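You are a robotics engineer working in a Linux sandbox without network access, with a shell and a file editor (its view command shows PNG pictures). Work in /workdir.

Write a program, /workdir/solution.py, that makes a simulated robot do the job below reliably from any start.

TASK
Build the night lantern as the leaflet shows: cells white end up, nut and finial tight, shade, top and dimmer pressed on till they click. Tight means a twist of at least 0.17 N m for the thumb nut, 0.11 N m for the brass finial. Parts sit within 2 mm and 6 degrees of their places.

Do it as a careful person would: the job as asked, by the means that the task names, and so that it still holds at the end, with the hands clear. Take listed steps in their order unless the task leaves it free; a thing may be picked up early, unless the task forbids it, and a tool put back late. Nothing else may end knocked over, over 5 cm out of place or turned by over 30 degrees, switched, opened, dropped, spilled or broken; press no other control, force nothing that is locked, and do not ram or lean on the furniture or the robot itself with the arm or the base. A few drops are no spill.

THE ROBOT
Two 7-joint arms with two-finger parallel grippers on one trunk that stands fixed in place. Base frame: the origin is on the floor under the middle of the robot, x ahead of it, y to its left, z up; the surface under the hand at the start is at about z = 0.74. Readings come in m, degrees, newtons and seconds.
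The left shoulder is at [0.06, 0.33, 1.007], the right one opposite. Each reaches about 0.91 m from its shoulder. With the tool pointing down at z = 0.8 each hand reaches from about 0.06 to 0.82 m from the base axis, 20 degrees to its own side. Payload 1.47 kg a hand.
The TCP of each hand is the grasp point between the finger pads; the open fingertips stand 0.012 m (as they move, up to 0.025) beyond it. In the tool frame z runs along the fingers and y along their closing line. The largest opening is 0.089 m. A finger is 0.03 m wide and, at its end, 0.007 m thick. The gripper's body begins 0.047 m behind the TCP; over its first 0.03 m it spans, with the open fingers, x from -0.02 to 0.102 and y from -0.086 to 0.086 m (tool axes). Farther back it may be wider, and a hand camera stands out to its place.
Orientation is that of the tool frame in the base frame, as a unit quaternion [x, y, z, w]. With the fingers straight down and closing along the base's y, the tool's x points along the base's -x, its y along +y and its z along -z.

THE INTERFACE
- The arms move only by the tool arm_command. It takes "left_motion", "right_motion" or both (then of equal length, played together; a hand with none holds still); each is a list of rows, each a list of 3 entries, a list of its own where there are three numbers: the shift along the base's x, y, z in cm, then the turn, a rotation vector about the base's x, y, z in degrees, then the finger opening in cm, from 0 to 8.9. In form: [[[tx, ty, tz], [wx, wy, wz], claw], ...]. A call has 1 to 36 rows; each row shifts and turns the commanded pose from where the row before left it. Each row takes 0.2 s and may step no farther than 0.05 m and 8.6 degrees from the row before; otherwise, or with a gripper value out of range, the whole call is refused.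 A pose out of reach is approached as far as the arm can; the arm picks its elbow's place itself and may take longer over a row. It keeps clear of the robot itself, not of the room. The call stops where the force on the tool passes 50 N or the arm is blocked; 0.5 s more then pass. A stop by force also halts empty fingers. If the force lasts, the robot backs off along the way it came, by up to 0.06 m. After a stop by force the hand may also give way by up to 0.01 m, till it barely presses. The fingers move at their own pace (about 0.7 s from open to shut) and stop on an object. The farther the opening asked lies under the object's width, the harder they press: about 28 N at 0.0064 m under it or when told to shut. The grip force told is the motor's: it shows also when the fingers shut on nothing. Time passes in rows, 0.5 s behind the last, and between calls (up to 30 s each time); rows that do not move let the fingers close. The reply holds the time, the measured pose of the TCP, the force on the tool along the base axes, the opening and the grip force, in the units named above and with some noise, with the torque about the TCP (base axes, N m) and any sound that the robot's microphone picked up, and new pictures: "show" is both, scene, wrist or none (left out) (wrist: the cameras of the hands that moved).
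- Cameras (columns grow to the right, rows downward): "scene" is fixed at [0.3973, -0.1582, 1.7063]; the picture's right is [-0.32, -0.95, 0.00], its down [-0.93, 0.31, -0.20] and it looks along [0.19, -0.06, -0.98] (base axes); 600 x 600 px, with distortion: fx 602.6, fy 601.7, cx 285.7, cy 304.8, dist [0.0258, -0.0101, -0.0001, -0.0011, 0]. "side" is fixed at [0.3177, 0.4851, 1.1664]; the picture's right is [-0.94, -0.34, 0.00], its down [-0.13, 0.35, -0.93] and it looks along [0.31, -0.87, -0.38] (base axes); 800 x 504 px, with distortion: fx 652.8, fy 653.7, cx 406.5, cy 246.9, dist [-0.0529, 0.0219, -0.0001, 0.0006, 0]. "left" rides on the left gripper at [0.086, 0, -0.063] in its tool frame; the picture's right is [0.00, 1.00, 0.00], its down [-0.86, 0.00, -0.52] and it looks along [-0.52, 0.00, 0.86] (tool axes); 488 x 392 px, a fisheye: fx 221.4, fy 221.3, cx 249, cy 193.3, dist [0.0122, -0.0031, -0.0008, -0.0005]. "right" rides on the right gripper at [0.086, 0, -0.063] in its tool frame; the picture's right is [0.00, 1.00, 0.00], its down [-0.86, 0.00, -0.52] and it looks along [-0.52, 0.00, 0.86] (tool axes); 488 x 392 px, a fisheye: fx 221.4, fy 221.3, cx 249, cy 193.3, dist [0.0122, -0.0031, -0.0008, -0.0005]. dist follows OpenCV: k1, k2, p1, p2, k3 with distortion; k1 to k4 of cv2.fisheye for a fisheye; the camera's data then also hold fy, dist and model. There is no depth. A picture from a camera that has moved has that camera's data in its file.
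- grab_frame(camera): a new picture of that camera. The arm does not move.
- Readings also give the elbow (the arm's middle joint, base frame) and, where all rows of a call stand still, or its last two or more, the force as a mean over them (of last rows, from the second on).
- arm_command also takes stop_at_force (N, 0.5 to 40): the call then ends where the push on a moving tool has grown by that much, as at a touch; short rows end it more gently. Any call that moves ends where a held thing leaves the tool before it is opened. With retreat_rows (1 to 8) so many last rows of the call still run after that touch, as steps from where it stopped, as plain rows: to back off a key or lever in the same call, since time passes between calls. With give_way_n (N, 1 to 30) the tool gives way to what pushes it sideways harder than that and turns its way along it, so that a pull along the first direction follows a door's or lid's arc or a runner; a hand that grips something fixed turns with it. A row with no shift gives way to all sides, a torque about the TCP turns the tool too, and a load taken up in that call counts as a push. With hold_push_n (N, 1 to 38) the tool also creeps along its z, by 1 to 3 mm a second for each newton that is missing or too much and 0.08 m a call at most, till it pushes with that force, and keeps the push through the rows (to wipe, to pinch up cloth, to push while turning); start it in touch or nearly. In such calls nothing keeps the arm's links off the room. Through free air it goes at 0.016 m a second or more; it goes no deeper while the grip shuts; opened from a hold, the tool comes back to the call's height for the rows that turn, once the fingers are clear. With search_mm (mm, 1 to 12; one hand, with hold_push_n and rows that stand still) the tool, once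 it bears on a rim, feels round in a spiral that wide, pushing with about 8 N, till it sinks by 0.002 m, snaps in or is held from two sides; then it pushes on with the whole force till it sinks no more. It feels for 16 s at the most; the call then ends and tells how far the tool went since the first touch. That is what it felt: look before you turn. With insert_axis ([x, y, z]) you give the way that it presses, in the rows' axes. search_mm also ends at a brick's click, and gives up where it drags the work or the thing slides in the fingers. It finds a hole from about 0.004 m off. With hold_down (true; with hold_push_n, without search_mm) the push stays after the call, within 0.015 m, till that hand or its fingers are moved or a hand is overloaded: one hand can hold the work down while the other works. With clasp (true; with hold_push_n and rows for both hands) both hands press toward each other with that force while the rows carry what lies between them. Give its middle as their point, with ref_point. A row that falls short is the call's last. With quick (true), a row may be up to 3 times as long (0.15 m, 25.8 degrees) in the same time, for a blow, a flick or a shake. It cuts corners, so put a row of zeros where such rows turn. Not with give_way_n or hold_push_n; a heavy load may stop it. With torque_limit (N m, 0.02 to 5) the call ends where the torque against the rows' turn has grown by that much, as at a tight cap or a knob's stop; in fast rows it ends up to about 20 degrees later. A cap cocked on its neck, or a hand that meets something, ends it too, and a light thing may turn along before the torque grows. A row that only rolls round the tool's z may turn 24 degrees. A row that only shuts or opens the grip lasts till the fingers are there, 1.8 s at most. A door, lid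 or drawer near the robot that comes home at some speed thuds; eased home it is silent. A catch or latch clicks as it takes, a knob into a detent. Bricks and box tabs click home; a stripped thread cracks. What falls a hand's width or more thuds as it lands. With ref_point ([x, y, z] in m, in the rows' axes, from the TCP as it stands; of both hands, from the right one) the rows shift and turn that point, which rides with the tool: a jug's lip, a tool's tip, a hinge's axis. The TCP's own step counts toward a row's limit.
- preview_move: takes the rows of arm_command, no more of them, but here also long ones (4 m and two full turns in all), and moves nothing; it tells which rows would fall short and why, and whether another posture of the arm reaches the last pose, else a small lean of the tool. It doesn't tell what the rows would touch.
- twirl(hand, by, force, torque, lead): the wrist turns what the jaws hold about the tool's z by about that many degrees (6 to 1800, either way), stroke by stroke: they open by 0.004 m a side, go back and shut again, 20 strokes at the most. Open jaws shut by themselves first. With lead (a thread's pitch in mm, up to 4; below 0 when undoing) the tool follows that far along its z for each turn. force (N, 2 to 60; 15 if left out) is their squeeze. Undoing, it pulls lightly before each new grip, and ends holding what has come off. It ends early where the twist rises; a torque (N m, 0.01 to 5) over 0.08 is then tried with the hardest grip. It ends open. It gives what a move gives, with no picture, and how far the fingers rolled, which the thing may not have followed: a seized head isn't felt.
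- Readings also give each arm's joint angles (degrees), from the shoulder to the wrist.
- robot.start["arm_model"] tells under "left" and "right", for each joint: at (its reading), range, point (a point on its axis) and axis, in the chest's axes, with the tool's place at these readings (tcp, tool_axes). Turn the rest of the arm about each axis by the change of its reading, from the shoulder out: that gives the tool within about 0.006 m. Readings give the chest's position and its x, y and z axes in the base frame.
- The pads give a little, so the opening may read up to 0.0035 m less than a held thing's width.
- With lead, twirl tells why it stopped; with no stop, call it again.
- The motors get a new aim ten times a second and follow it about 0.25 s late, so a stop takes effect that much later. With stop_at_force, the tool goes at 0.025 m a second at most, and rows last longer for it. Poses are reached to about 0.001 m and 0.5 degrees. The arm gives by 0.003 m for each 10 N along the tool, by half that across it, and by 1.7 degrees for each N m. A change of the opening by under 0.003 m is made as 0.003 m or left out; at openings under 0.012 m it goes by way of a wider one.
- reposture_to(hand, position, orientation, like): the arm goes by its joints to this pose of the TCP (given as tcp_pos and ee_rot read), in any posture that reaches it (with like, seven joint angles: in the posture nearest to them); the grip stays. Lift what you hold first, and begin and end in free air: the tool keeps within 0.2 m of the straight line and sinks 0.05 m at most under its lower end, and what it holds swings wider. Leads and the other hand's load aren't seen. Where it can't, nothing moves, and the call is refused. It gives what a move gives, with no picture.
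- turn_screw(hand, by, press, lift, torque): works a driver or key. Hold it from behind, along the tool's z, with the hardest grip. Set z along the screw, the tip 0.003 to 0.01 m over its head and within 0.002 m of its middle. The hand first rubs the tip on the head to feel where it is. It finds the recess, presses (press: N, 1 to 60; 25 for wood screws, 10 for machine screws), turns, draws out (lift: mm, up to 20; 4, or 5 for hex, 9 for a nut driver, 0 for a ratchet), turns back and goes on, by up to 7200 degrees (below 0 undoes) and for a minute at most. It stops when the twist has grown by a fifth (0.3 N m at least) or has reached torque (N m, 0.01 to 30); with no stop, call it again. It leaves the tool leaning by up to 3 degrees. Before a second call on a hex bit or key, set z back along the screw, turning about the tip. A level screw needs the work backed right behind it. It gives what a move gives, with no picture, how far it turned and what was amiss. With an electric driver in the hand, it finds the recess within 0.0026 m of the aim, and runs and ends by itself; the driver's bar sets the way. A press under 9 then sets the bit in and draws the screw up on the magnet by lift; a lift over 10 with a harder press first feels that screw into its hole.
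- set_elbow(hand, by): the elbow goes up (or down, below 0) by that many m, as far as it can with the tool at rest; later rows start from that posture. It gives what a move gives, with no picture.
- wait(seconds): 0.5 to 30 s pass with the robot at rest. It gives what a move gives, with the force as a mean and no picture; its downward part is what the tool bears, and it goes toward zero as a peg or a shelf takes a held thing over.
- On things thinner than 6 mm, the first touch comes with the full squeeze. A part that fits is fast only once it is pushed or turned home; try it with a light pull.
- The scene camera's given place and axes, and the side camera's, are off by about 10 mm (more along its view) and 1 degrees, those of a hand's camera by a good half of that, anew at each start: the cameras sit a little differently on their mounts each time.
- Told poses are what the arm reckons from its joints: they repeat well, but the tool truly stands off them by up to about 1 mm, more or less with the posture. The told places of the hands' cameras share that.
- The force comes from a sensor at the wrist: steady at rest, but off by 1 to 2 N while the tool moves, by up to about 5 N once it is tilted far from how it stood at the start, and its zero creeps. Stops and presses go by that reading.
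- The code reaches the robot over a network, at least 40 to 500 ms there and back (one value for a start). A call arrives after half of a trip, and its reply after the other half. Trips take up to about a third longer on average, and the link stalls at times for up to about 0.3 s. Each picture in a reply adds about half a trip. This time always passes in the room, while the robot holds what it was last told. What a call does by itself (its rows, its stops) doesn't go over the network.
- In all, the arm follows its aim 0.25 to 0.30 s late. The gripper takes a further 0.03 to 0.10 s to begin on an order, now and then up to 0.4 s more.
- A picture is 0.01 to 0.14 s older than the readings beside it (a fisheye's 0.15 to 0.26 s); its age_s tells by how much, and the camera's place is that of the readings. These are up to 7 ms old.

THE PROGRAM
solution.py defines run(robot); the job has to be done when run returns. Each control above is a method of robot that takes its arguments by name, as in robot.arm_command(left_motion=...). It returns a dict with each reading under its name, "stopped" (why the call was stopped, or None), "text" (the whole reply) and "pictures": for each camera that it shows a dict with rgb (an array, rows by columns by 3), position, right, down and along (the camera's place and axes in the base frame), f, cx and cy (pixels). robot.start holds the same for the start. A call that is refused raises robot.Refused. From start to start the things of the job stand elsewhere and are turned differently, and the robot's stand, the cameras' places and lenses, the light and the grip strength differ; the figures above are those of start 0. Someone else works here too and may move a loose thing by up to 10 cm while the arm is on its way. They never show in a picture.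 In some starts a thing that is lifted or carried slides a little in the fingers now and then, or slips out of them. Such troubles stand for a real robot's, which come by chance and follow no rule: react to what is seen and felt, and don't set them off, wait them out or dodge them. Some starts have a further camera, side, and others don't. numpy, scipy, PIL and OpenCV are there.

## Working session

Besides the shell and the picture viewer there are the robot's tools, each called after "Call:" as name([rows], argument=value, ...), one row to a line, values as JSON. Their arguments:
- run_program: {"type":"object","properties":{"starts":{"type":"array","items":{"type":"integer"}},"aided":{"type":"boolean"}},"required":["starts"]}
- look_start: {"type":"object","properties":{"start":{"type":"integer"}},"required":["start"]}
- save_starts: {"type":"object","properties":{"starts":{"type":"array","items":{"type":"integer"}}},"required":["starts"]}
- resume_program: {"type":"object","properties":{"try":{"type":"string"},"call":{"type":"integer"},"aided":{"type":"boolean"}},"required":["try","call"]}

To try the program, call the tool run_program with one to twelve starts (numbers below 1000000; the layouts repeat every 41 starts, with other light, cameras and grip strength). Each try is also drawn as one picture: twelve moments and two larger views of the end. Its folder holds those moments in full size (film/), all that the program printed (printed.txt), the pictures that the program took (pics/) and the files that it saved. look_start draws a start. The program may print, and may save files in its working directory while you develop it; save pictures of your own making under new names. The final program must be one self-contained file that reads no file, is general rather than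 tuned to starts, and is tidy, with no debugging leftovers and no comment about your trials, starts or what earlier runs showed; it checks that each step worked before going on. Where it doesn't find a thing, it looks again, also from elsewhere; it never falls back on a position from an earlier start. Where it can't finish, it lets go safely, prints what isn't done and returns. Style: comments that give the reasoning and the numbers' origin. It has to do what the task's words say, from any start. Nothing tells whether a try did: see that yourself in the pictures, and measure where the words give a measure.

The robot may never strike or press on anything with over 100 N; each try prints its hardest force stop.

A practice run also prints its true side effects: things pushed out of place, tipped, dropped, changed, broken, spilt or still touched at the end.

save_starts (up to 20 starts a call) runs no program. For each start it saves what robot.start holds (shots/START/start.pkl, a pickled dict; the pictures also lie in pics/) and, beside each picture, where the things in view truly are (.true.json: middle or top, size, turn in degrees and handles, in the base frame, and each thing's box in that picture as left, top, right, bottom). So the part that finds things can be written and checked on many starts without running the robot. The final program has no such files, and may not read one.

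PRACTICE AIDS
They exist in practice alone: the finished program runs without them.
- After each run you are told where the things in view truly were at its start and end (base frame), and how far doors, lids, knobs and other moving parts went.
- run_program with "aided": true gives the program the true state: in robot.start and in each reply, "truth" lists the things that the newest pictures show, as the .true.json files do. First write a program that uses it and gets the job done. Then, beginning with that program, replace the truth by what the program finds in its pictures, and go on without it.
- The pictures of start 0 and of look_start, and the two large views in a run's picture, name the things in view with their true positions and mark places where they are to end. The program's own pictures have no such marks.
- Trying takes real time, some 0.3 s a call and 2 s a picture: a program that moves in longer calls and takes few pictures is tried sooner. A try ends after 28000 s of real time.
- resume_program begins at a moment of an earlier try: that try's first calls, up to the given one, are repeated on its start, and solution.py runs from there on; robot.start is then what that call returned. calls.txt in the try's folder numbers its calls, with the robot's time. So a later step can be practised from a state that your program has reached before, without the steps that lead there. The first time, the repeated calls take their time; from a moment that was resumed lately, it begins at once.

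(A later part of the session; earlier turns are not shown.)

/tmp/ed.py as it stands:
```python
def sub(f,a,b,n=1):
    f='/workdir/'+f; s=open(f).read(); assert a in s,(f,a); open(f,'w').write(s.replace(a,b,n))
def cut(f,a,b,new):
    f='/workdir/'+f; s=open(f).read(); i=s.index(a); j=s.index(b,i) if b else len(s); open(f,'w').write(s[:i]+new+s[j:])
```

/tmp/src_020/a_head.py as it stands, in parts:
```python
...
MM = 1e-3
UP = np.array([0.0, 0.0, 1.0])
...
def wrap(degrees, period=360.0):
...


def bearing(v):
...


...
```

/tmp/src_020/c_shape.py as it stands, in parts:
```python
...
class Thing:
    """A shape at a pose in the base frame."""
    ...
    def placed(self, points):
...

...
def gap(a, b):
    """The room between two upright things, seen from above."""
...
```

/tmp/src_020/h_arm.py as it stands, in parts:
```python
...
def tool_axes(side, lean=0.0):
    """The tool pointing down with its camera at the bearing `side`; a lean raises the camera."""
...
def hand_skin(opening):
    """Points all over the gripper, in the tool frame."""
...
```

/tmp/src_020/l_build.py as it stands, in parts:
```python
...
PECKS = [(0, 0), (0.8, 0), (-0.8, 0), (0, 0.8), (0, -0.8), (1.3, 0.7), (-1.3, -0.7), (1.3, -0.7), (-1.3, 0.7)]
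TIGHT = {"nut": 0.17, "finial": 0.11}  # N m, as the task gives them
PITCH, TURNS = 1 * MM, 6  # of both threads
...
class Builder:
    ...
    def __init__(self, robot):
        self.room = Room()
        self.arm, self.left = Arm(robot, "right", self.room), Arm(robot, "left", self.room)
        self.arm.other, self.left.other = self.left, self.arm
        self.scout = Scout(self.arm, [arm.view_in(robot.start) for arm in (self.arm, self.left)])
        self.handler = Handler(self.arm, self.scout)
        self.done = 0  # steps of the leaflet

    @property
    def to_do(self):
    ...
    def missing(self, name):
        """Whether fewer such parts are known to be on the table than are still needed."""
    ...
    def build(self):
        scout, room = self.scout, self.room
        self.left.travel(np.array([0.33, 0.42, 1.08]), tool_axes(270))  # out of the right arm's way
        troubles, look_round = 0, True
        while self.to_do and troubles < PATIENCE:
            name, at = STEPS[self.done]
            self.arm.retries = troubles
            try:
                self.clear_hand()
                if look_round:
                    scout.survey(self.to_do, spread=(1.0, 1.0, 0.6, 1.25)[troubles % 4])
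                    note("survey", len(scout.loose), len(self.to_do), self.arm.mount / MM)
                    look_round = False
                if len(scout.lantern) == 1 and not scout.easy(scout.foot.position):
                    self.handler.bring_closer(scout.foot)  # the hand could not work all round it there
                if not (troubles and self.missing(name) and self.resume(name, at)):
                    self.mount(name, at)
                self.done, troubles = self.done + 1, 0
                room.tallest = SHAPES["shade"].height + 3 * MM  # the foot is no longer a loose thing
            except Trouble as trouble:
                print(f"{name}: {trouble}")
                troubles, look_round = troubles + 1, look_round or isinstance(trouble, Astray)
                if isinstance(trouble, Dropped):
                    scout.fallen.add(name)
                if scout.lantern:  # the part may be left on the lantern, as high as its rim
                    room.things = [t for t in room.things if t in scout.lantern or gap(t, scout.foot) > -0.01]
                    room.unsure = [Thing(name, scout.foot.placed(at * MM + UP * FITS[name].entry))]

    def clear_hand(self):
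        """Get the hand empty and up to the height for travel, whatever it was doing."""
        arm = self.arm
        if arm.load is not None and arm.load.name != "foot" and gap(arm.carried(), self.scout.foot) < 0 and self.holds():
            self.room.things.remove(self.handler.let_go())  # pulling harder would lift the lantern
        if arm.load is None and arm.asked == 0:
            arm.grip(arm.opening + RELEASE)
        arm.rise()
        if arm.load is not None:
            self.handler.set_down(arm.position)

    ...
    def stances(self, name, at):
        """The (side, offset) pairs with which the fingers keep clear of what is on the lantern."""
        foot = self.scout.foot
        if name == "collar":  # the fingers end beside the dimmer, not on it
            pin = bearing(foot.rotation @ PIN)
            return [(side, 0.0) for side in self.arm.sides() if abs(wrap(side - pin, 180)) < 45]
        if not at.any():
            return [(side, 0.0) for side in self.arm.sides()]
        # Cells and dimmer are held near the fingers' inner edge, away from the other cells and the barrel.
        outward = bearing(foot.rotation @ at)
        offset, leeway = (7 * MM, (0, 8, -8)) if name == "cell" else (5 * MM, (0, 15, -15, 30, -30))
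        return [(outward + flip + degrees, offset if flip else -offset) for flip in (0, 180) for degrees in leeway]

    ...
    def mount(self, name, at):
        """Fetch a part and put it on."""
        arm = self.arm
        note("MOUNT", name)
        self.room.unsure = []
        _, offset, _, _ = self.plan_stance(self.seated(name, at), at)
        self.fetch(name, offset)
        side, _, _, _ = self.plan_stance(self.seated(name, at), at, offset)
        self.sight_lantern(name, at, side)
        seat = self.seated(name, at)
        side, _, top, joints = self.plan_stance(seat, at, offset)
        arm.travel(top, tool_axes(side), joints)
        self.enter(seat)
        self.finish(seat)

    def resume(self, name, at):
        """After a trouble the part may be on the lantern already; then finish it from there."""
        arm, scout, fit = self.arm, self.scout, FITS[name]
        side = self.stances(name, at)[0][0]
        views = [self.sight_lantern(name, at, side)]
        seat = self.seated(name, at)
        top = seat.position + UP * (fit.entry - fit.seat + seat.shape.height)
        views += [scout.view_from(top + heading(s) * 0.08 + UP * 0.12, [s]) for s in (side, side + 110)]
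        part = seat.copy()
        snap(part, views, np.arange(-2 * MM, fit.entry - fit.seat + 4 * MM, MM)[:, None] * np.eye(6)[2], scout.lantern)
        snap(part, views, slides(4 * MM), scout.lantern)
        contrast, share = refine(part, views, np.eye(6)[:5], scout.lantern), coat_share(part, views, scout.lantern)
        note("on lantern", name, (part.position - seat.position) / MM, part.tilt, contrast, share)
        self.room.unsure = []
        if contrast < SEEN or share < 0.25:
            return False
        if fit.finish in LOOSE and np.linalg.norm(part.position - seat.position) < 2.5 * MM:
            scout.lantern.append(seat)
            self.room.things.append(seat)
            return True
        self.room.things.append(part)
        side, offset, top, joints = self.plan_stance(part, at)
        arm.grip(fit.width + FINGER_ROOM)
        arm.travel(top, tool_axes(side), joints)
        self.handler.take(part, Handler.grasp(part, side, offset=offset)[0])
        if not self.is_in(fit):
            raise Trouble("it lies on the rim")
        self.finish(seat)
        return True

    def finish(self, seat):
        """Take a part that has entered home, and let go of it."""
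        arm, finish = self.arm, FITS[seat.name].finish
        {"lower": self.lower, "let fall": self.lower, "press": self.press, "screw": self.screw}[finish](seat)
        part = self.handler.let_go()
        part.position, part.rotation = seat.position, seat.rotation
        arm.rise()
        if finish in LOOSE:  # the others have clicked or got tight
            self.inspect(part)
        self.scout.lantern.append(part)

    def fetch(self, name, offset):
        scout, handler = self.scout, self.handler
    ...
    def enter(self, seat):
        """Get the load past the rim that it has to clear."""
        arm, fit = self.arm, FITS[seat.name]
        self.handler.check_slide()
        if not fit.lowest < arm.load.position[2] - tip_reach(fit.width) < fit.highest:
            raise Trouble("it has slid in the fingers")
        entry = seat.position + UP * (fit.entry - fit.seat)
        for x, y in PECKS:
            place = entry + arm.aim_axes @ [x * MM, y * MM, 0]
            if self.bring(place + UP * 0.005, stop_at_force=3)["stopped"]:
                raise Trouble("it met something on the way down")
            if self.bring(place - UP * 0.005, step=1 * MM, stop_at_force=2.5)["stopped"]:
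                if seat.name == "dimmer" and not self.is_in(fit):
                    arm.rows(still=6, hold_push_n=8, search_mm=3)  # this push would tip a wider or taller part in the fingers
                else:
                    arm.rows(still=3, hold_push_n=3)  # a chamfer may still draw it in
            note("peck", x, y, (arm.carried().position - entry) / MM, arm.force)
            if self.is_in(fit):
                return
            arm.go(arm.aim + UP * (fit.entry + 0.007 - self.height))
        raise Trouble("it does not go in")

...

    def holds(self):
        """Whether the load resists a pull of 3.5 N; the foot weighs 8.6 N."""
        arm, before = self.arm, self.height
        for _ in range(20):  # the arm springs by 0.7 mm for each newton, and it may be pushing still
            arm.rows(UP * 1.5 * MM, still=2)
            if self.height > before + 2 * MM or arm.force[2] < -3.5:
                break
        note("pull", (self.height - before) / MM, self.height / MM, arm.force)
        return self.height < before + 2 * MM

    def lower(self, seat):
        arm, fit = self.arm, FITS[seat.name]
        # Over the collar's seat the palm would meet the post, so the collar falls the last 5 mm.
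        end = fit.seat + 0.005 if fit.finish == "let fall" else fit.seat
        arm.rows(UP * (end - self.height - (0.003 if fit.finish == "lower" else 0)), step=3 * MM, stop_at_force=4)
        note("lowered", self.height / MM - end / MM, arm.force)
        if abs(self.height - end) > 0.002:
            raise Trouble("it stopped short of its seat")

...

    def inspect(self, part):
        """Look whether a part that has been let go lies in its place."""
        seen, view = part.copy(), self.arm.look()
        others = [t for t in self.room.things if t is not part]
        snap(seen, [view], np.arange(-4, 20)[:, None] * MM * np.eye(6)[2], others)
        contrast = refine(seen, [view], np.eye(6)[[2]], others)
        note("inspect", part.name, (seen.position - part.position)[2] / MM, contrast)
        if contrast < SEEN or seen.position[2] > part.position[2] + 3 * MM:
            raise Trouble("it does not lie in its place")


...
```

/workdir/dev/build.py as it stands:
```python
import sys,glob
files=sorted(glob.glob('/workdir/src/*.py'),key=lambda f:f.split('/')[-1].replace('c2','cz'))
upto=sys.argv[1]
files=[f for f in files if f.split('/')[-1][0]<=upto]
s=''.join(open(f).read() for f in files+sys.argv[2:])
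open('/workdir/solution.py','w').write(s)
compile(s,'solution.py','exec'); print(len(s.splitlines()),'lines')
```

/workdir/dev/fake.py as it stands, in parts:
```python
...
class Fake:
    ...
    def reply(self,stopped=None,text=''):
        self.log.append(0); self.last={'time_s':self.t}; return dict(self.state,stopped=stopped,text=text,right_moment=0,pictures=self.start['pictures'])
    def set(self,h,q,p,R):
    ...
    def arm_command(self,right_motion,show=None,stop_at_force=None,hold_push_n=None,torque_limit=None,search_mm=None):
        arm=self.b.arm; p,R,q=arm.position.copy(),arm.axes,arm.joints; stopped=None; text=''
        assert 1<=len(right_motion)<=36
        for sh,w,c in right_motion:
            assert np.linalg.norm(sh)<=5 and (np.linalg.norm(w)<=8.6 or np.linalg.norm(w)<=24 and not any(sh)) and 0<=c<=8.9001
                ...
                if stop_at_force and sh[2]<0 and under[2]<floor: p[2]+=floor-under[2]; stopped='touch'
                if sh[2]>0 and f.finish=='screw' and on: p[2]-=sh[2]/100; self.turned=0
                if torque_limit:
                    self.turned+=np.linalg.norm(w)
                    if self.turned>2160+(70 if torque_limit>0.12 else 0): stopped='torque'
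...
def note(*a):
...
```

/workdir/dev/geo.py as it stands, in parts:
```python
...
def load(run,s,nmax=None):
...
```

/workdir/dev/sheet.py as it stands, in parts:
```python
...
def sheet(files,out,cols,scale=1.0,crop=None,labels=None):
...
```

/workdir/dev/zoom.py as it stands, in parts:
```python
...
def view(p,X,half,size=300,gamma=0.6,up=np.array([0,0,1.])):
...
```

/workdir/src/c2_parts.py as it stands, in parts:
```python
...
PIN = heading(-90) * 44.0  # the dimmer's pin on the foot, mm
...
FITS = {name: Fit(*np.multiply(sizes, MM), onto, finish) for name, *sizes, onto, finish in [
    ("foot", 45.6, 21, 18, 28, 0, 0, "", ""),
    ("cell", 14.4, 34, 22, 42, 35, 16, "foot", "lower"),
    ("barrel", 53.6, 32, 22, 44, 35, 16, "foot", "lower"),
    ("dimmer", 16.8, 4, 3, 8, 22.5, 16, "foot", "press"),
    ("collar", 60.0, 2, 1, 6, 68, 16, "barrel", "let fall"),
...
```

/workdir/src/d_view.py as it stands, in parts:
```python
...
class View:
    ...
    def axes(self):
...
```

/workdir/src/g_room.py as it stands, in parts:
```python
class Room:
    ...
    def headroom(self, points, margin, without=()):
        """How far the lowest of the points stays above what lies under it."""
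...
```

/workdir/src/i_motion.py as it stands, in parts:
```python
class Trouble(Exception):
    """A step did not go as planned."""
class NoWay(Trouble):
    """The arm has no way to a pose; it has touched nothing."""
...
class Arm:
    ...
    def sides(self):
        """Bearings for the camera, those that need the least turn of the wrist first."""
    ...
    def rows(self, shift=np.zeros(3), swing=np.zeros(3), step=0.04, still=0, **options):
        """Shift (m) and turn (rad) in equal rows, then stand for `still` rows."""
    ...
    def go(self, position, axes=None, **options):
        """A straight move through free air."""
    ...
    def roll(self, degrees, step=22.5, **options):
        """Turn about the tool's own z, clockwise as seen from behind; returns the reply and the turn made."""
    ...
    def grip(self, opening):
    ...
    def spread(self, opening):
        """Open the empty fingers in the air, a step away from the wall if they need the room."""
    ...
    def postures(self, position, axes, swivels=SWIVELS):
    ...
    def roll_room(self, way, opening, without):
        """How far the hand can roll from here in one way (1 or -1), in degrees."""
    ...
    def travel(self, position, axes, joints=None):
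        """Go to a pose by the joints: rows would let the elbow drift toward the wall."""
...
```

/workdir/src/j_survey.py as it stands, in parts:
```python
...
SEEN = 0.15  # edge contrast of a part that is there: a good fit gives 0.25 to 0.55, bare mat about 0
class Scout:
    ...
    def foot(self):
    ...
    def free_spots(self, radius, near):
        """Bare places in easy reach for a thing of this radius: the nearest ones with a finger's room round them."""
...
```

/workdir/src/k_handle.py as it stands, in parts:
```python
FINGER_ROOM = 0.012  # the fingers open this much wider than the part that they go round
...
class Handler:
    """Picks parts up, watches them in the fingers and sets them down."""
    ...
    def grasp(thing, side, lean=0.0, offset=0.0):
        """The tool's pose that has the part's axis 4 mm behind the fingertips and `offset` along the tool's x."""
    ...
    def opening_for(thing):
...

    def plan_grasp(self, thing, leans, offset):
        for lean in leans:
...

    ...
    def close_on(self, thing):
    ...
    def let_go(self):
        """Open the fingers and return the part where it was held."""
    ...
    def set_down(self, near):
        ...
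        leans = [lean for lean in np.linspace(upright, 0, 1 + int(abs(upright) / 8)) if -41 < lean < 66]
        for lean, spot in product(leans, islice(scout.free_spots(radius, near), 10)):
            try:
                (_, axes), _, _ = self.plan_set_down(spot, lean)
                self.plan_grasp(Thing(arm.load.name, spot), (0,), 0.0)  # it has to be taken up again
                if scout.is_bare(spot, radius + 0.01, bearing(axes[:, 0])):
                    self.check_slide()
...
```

View /tmp/m1.png

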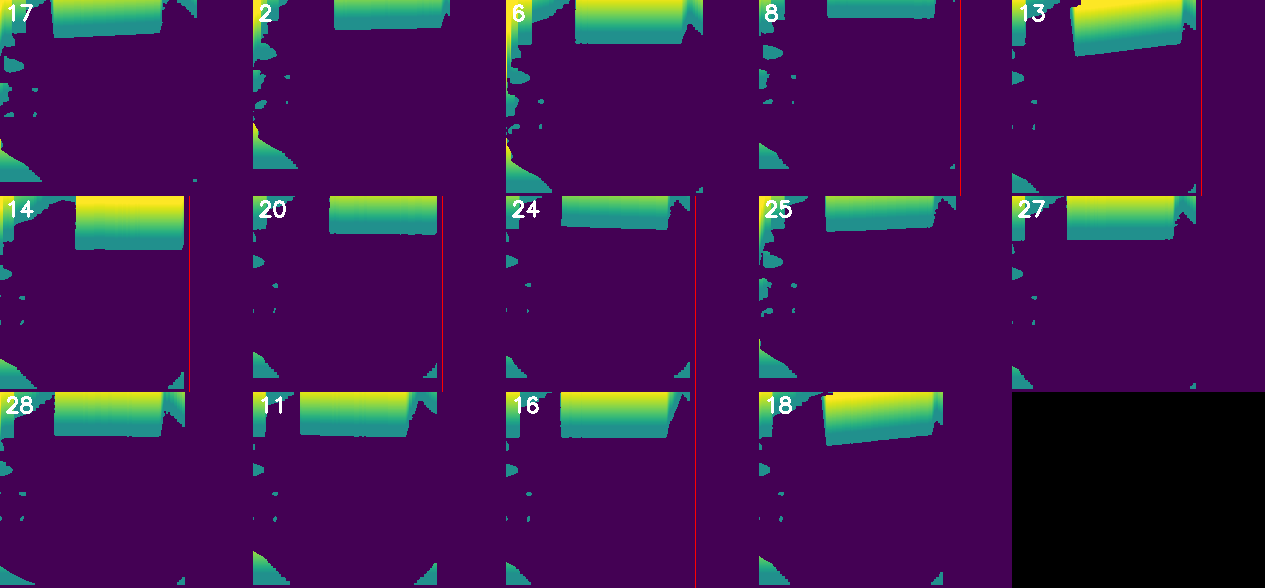

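```bash
cd /workdir; cat > /tmp/e22.py <<'E'
import sys; sys.path.insert(0,'/tmp')
from ed import *
f='src/l_build.py'
sub(f,'''        self.done = 0  # steps of the leaflet
''','''        self.done = 0  # steps of the leaflet
        self.offered = False  # whether the next part has been brought over its place
''')
sub(f,'if not (troubles and self.missing(name) and self.resume(name, at)):','if not (self.offered and self.missing(name) and self.resume(name, at)):')
sub(f,'self.done, troubles = self.done + 1, 0','self.done, self.offered, troubles = self.done + 1, False, 0')
cut(f,'''                troubles, look_round = troubles + 1''','''    def clear_hand''','''                troubles += 1
                look_round = look_round or isinstance(trouble, Astray) or troubles % 3 == 0
                if isinstance(trouble, Dropped):
                    scout.fallen.add(name)
                if self.offered:  # the part may be left on the lantern, as high as its rim
                    room.things = [t for t in room.things if t in scout.lantern or gap(t, scout.foot) > -0.01]
                    room.unsure = [Thing(name, scout.foot.placed(at * MM + UP * FITS[name].entry))]

''')
cut(f,'''        foot = self.scout.foot
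        if name == "collar"''','''        # Cells and dimmer''','''        arm, foot = self.arm, self.scout.foot
        if name == "collar":  # the fingers end beside the dimmer, not on it
            pin = bearing(foot.rotation @ PIN)
            return [(side, 0.0) for side in arm.sides() if abs(wrap(side - pin, 180)) < 45]
        if FITS[name].finish == "screw":  # the last joint, which ends near 170 degrees, is wound back for a long turn
            wrists = {side: joints[6] for side in arm.sides() for joints in islice(arm.postures(foot.position + UP * 0.15, tool_axes(side)), 1)}
            return [(side, 0.0) for side in sorted(wrists, key=lambda side: abs(wrists[side] + 110 - 35 * (arm.retries % 3)))]
        if not at.any():
            return [(side, 0.0) for side in arm.sides()]
''')
sub(f,'''        self.room.unsure = []
        _, offset''','''        self.offered, self.room.unsure = False, []
        _, offset''')
sub(f,'''        arm.travel(top, tool_axes(side), joints)
        self.enter(seat)''','''        self.offered = True
        arm.travel(top, tool_axes(side), joints)
        self.enter(seat)''')
sub(f,'''        if contrast < SEEN or share < 0.25:
''','''        if contrast * share ** 0.5 < 0.13:  # the parts below it score up to 0.11
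''')
sub(f,'''        arm.grip(fit.width + FINGER_ROOM)
        arm.travel(top''','''        arm.spread(fit.width + FINGER_ROOM)
        arm.travel(top''')
sub(f,'''        if not self.is_in(fit):
            raise Trouble("it lies on the rim")''','''        if not self.is_in(seat):
            raise Trouble("it lies on the rim")''')
sub(f,'''            self.inspect(part)
        self.scout''','''            self.inspect(part)
        elif arm.clicks < self.clicks_due(seat):
            raise Trouble("a snap fit has sprung")
        self.scout''')
sub(f,'''        entry = seat.position + UP * (fit.entry - fit.seat)
        for x, y in PECKS:
            place = entry + arm.aim_axes @''','''        entry, axes = seat.position + UP * (fit.entry - fit.seat), arm.aim_axes
        for x, y in PECKS:
            place = entry + axes @''')
sub(f,'not self.is_in(fit):','not self.is_in(seat):')
cut(f,'''            if self.is_in(fit):''','''    def holds(self)''','''            if self.is_in(seat):
                return
            arm.go(arm.aim + UP * (fit.entry + 0.007 - self.height), axes)
        raise Trouble("it does not go in")

    def is_in(self, seat):
        """Whether the load has sunk past its rim or, if it has a thread, whether that holds."""
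        fit = FITS[seat.name]
        if fit.finish != "screw":
            return self.height < fit.entry - 0.002
        self.stroke(seat, 165, hold_push_n=4, torque_limit=0.1)  # a thread that has only just caught comes off at a pull
        return self.holds()

''')
cut(f,'''        if abs(self.height - end) > 0.002:''','''    def inspect''','''        if self.height > end + 0.006:  # less may be a slide in the fingers; the look afterwards tells
            raise Trouble("it stopped short of its seat")

    def clicks_due(self, seat):
        return sum(FITS[t.name].finish == "press" for t in self.scout.lantern + [seat])

    def press(self, seat):
        """Push ever harder until every snap fit up to this part has clicked, also one that has sprung again."""
        arm, due = self.arm, self.clicks_due(seat)
        for force in (12, 18, 24, 30):
            if arm.clicks < due:
                arm.rows(still=6, hold_push_n=force)
                note("press", force, self.height / MM - FITS[seat.name].seat / MM, arm.force, arm.clicks)
        if arm.clicks < due and not self.holds():  # two clicks may have sounded as one
            raise Trouble("it did not click")
        arm.clicks = due

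    def screw(self, seat):
        """Run it down in long strokes, then tighten it slowly while pressing the foot onto the table."""
        left, turned = min(self.height - FITS[seat.name].seat, TURNS * PITCH), 0.0
        while True:
            self.regrip(seat, max(0, left - PITCH * turned / 360))
            reply, degrees = self.stroke(seat, 315, hold_push_n=4, torque_limit=0.1)
            turned += degrees
            note("stroke", degrees, turned, self.height / MM, reply["right_moment"], reply["stopped"])
            if reply["stopped"]:
                break
            if turned > 1.5 * TURNS * 360:
                raise Trouble("it turns without getting tight")
        for push in (14, 18, 22):
            self.regrip(seat, 0)
            reply, degrees = self.stroke(seat, 108, step=3, hold_push_n=push, torque_limit=1.5 * TIGHT[seat.name])
            note("tighten", degrees, self.height / MM, reply["right_moment"], reply["stopped"])
            if "torque" in (reply["stopped"] or ""):
                return
        raise Trouble("it does not get tight")

    def stroke(self, seat, most, **options):
        """Turn the load clockwise. The jolt of a thread catching can spring the shade, which would then turn along."""
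        arm = self.arm
        self.press(seat)
        room = arm.roll_room(1, arm.load_width, self.scout.lantern)
        if not room:
            raise NoWay("the wrist has no room to turn")
        reply, degrees = arm.roll(min(most, room), **options)
        self.press(seat)
        return reply, degrees

    def regrip(self, seat, height):
        """Let go, turn the hand back and take hold again; steps of 45 degrees land on the nut's flats.

        The thread has drawn the hand toward its axis, so the hand stays over the place where it let go."""
        arm, part = self.arm, self.handler.let_go()
        part.position[2], part.rotation = seat.position[2] + height, seat.rotation
        arm.go(*Handler.grasp(part, arm.side))
        back = arm.roll_room(-1, arm.asked, self.scout.lantern + [part]) // 45 * 45
        if back:
            arm.roll(-back)
            arm.go(*Handler.grasp(part, arm.side))
        self.handler.close_on(part)

''')
E
python3 /tmp/e22.py; grep -n "examine\|true\|grip dimmer\|set down dimmer" runs/020_start5/notes.txt | grep -A1 "dimmer" | head -40; cat dev/tagsheet.py dev/zoom.py
```

```text
76:240 484 grip dimmer 45 0 16.7
83:279 568 examine dimmer [ 586.99 -327.17  747.5 ] 0.0 0.0 0.29
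84:279 568    true [586.0, -328.0, 747.0] 0 96.0
86:285 583 grip dimmer -75 0 16.7
93:323 656 examine dimmer [ 440.63 -233.66  747.5 ] 0.0 0.0 0.27
94:323 656    true [440.0, -235.0, 747.0] 0 86.0
96:330 686 grip dimmer 60 15 16.7
99:338 706 set down dimmer 14.76 0.34 0.01
101:345 732 grip dimmer 60 15 16.5
104:353 752 set down dimmer 14.88 0.14 -0.1
106:360 779 grip dimmer 60 15 16.5
109:368 800 set down dimmer 14.98 0.23 -0.0
111:375 826 grip dimmer 60 15 16.5
114:383 846 set down dimmer 14.72 0.17 -0.1
118:390 872 grip dimmer 180 15 16.5
121:398 885 set down dimmer 15.06 0.24 0.11
123:405 904 grip dimmer -135 15 16.5
126:413 917 set down dimmer 15.11 0.36 -0.1
128:420 936 grip dimmer -135 15 16.5
131:428 948 set down dimmer 14.99 0.27 -0.09
136:438 979 grip dimmer 75 15 16.7
139:448 995 set down dimmer 15.03 0.29 1.32
141:455 1024 grip dimmer 165 0 16.7
173:550 1203 examine nut [499.56   9.35 748.  ] 0.0 0.0 0.26
import sys; sys.path.insert(0,'/workdir/dev')
from common import *
run=sys.argv[1]; pats=sys.argv[2].split(',')
st,log=pickle.load(open(f'/workdir/runs/{run}/log.pkl','rb')); tags=pickle.load(open(f'/workdir/runs/{run}/tags.pkl','rb'))
ims=[];lab=[]
for t,i in tags:
    if any(t.startswith(p) for p in pats):
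        im=log[i-1][2]['pictures']['right']['rgb'][90:370,110:390,::-1]
        ims.append(((im/255.)**0.6*255).astype(np.uint8)); lab.append(f'{i} {t}')
sheet(ims,'/workdir/view/a.png',int(sys.argv[3]) if len(sys.argv)>3 else 6,1.1,labels=lab)
from common import *
def view(p,X,half,size=300,gamma=0.6,up=np.array([0,0,1.])):
    "virtual pinhole view centred on X, upright"
    a=X-p['position']; d=np.linalg.norm(a); a/=d
    r=np.cross(a,up); r/=np.linalg.norm(r); dn=np.cross(a,r)
    g=np.linspace(-half,half,size)
    P=X+g[None,:,None]*r+g[:,None,None]*dn
    uv=project(p,P).astype(np.float32)
    im=cv2.remap(p['rgb'],uv[...,0],uv[...,1],cv2.INTER_CUBIC).astype(float)
    im=(np.clip(im/max(np.percentile(im,99.5),1),0,1)**gamma*255).astype(np.uint8)
    return im[:,:,::-1].copy(),d,np.degrees(np.arccos(-a[2]))
```

```bash
cd /workdir; grep -h -A1 "examine dimmer" runs/019*/notes.txt runs/018*/notes.txt; cat > /tmp/z1.py <<'E'
import sys; sys.path.insert(0,'/workdir/dev')
from zoom import *
st,log=pickle.load(open('/workdir/runs/020_start5/log.pkl','rb'))
ims=[]
for a,b,X in [(272,283,[.586,-.328,.748]),(316,328,[.440,-.235,.748])]:
  for i in range(a,b):
    r=log[i][2]
    if not isinstance(r,str) and r.get('pictures'):
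        ims.append(view(r['pictures']['right'],np.array(X),0.025)[0])
sheet(ims,'/workdir/view/a.png',4,1.0)
E
python3 /tmp/z1.py
```

```text
135 304 examine dimmer [ 638.06 -174.1   747.5 ] 0.0 0.0 0.13
138 309 sight filter [-0.2  0.3] 0.5
--
134 312 examine dimmer [564.58 -37.11 748.4 ] 90.0 -164.11 0.1
138 318 sight filter [0.1  0.48] 0.45grep: runs/018*/notes.txt: No such file or directory
```

View /workdir/view/a.png

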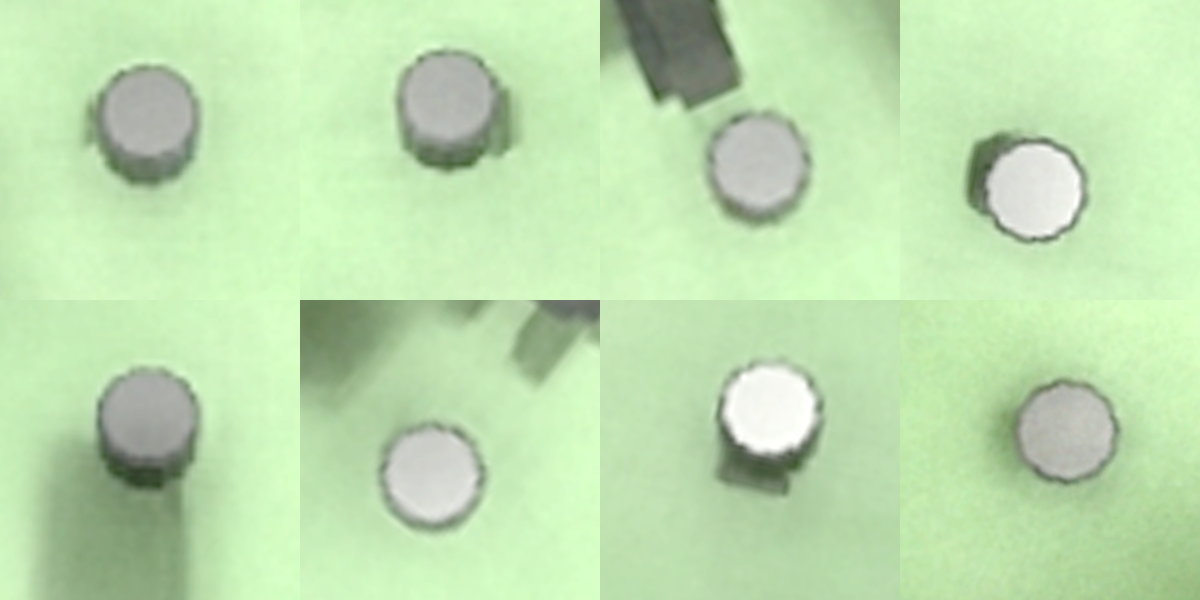

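```bash
cd /workdir; grep -l "564.58" runs/019*/notes.txt; cat > /tmp/z1.py <<'E'
import sys; sys.path.insert(0,'/workdir/dev')
from zoom import *
st,log=pickle.load(open('/workdir/runs/019_start18/log.pkl','rb'))
ims=[]
for a,b,X in [(90,137,[.5646,-.037,.748])]:
  for i in range(a,b):
    r=log[i][2]
    if not isinstance(r,str) and r.get('pictures'):
        v=view(r['pictures']['right'],np.array(X),0.025)
        if v[1]<0.25: ims.append(v[0])
sheet(ims[-8:],'/workdir/view/a.png',4,1.0)
E
python3 /tmp/z1.py
```

```text
runs/019_start18/notes.txt
```

View /workdir/view/a.png

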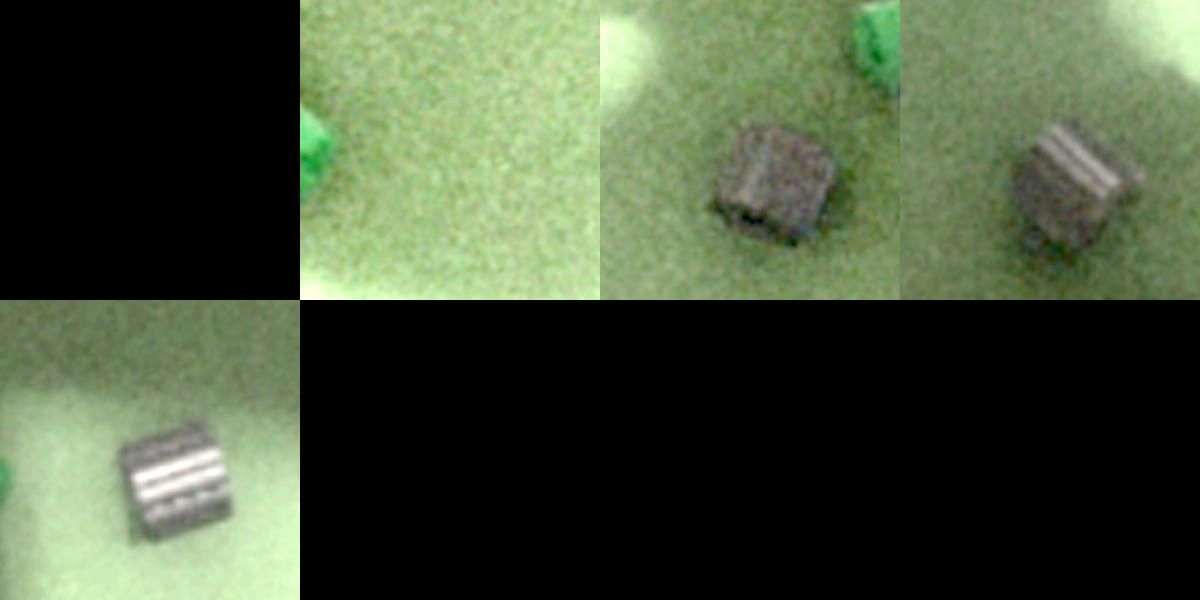

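```bash
cd /workdir; python3 - <<'E'
import sys; sys.path.insert(0,'/tmp')
from ed import *
sub('dev/fake.py',"stopped=stopped,text=text,","stopped=stopped,text=text,heard=text,")
sub('dev/fake.py',"if sh[2]>0 and f.finish=='screw' and on: p[2]-=sh[2]/100; self.turned=0","if sh[2]>0 and f.finish=='screw' and on: p[2]-=sh[2]/100; self.turned=165; self.state['right_contact_force']=[0,0,-4]\n                else: self.state['right_contact_force']=[0,0,0]")
sub('dev/fake.py',"if torque_limit:","if torque_limit:\n                    if abs(sum(np.linalg.norm(x[1]) for x in right_motion)-165)<1: self.turned=0")
E
export OMP_NUM_THREADS=1 OPENBLAS_NUM_THREADS=1; (python3 dev/fake.py 0 1 2 3 4 5 6 7 8 9 10 > /tmp/f1.txt 2>&1 &  python3 dev/fake.py 15 17 21 25 26 27 28 29 11 12 > /tmp/f2.txt 2>&1; wait); cat /tmp/f1.txt /tmp/f2.txt
```

```text
Still running in the background as job /tmp/bash_jobs.1000/ffbdc65a54dd (pid 6289).
```

```bash
cat /tmp/f1.txt /tmp/f2.txt | head -60; top -bn1 | head -12
```

```text
cell: no place to set the cell down
cell: no place to set the cell down
cell: no place to set the cell down
cell: no place to set the cell down
cell: no place to set the cell down
cell: no place to set the cell down
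cell: no place to set the cell down
cell: no place to set the cell down
cell: no place to set the cell down
cell: no place to set the cell down
0 left ['cell', 'barrel', 'dimmer', 'collar', 'plate', 'nut', 'filter', 'shade', 'top', 'finial'] calls 70 t 126 cpu 480.3 strokes 0 ['cell lean 15']
barrel: no place to set the barrel down
barrel: no place to set the barrel down
barrel: no place to set the barrel down
barrel: no place to set the barrel down
barrel: no place to set the barrel down
barrel: no place to set the barrel down
barrel: no place to set the barrel down
barrel: no place to set the barrel down
barrel: no place to set the barrel down
barrel: no place to set the barrel down
15 left ['barrel', 'dimmer', 'collar', 'plate', 'nut', 'filter', 'shade', 'top', 'finial'] calls 91 t 162 cpu 476.7 strokes 0 ['barrel lean 15']
top - 18:46:26 up  7:30,  0 users,  load average: 2.07, 1.81, 1.07
Tasks: 85 total, 3 running, 82 sleep, 0 d-sleep, 0 stopped, 0 zombie
%Cpu(s): 97.7 us,  0.0 sy,  0.0 ni,  0.0 id,  0.0 wa,  0.0 hi,  0.0 si,  2.3 st 
MiB Mem :   3984.7 total,   3054.3 free,    695.6 used,    462.9 buff/cache     
MiB Swap:      0.0 total,      0.0 free,      0.0 used.   3289.2 avail Mem 

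  PID USER      PR  NI    VIRT    RES    SHR S  %CPU  %MEM     TIME+ COMMAND
 6293 agent     20   0  616844 233336  58048 R 100.6   5.7   9:39.68 python3.13
 6294 agent     20   0  617836 234412  58088 R  95.8   5.7   9:37.90 python3.13
    1 root      10 -10   66784  14148   9996 S   0.0   0.3   1:30.52 process_a+
    2 root      20   0       0      0      0 S   0.0   0.0   0:00.01 kthreadd
    3 root      20   0       0      0      0 S   0.0   0.0   0:00.00 pool_work+
```

```bash
cd /workdir; kill -- -$(cat /tmp/bash_jobs.1000/ffbdc65a54dd/pid); pkill -f fake.py; python3 - <<'E'
import sys; sys.path.insert(0,'/tmp')
from ed import *
f='src/k_handle.py'
sub(f,'''                self.plan_grasp(Thing(arm.load.name, spot), (0,), 0.0)  # it has to be taken up again
''','')
sub(f,'''        for lean, spot in product(leans, islice(scout.free_spots(radius, near), 10)):
''','''        spots = (spot for spot in scout.free_spots(radius, near) if self.has_room(Thing(arm.load.name, spot)))
        for lean, spot in product(leans, islice(spots, 10)):
''')
sub(f,'''    def plan_grasp(self''','''    def has_room(self, thing):
        """Whether the upright hand would fit round a standing part."""
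        skin, poses = hand_skin(self.opening_for(thing)), (self.grasp(thing, side) for side in range(0, 360, 30))
        return any(self.room.headroom(skin @ axes.T + position, 0.012) >= 0 for position, axes in poses)

    def plan_grasp(self''')
E
export OMP_NUM_THREADS=1 OPENBLAS_NUM_THREADS=1; (timeout 500 python3 dev/fake.py 0 1 2 3 4 5 6 7 8 9 10 > /tmp/f1.txt 2>&1 & timeout 500 python3 dev/fake.py 15 17 21 25 26 27 28 29 11 12 > /tmp/f2.txt 2>&1; wait); cat /tmp/f1.txt /tmp/f2.txt
```

```text
0 left [] calls 405 t 703 cpu 15.9 strokes 14 ['cell lean 15']
1 left [] calls 422 t 724 cpu 19.9 strokes 14 ['collar lean 25', 'plate lean 15']
2 left [] calls 439 t 752 cpu 27.7 strokes 14 ['barrel lean 15', 'oblique 30', 'collar lean 35', 'shade lean 15']
3 left [] calls 405 t 697 cpu 18.6 strokes 14 ['collar lean 15']
4 left [] calls 399 t 681 cpu 14.3 strokes 14 ['collar lean 15']
5 left [] calls 388 t 667 cpu 15.0 strokes 14 []
6 left [] calls 417 t 737 cpu 20.4 strokes 14 ['foot lean 15']
7 left [] calls 401 t 695 cpu 18.2 strokes 14 ['shade lean 15']
8 left [] calls 418 t 721 cpu 19.4 strokes 14 ['oblique 45', 'collar lean 35', 'plate lean 25']
9 left [] calls 410 t 719 cpu 18.0 strokes 14 ['top lean 15']
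10 left [] calls 400 t 684 cpu 16.0 strokes 14 ['plate lean 15']
15 left [] calls 420 t 713 cpu 19.9 strokes 14 ['barrel lean 15', 'dimmer lean 15']
17 left [] calls 436 t 772 cpu 21.7 strokes 14 ['cell lean 25', 'collar lean 15', 'shade lean 15']
21 left [] calls 423 t 721 cpu 18.0 strokes 14 ['barrel lean 15', 'collar lean 25']
25 left [] calls 410 t 707 cpu 17.0 strokes 14 ['foot lean 0']
26 left [] calls 402 t 685 cpu 16.5 strokes 14 ['plate lean 25']
27 left [] calls 434 t 737 cpu 17.4 strokes 14 ['cell lean 25', 'dimmer lean 15', 'collar lean 15']
28 left [] calls 409 t 693 cpu 17.0 strokes 14 ['collar lean 25']
29 left [] calls 419 t 735 cpu 16.6 strokes 14 ['dimmer lean 15', 'collar lean 15']
11 left [] calls 392 t 671 cpu 15.4 strokes 14 []
12 left [] calls 405 t 699 cpu 16.1 strokes 14 ['collar lean 15']
```

```bash
cd /workdir; python3 dev/build.py l dev/logger.py dev/devtail.py; cp solution.py /tmp/sol_021.py; df -h /workdir | tail -1; du -sh runs
```

```text
1931 lines
/dev/vda        252G  3.4G   78G   5% /
1.8G	runs
```

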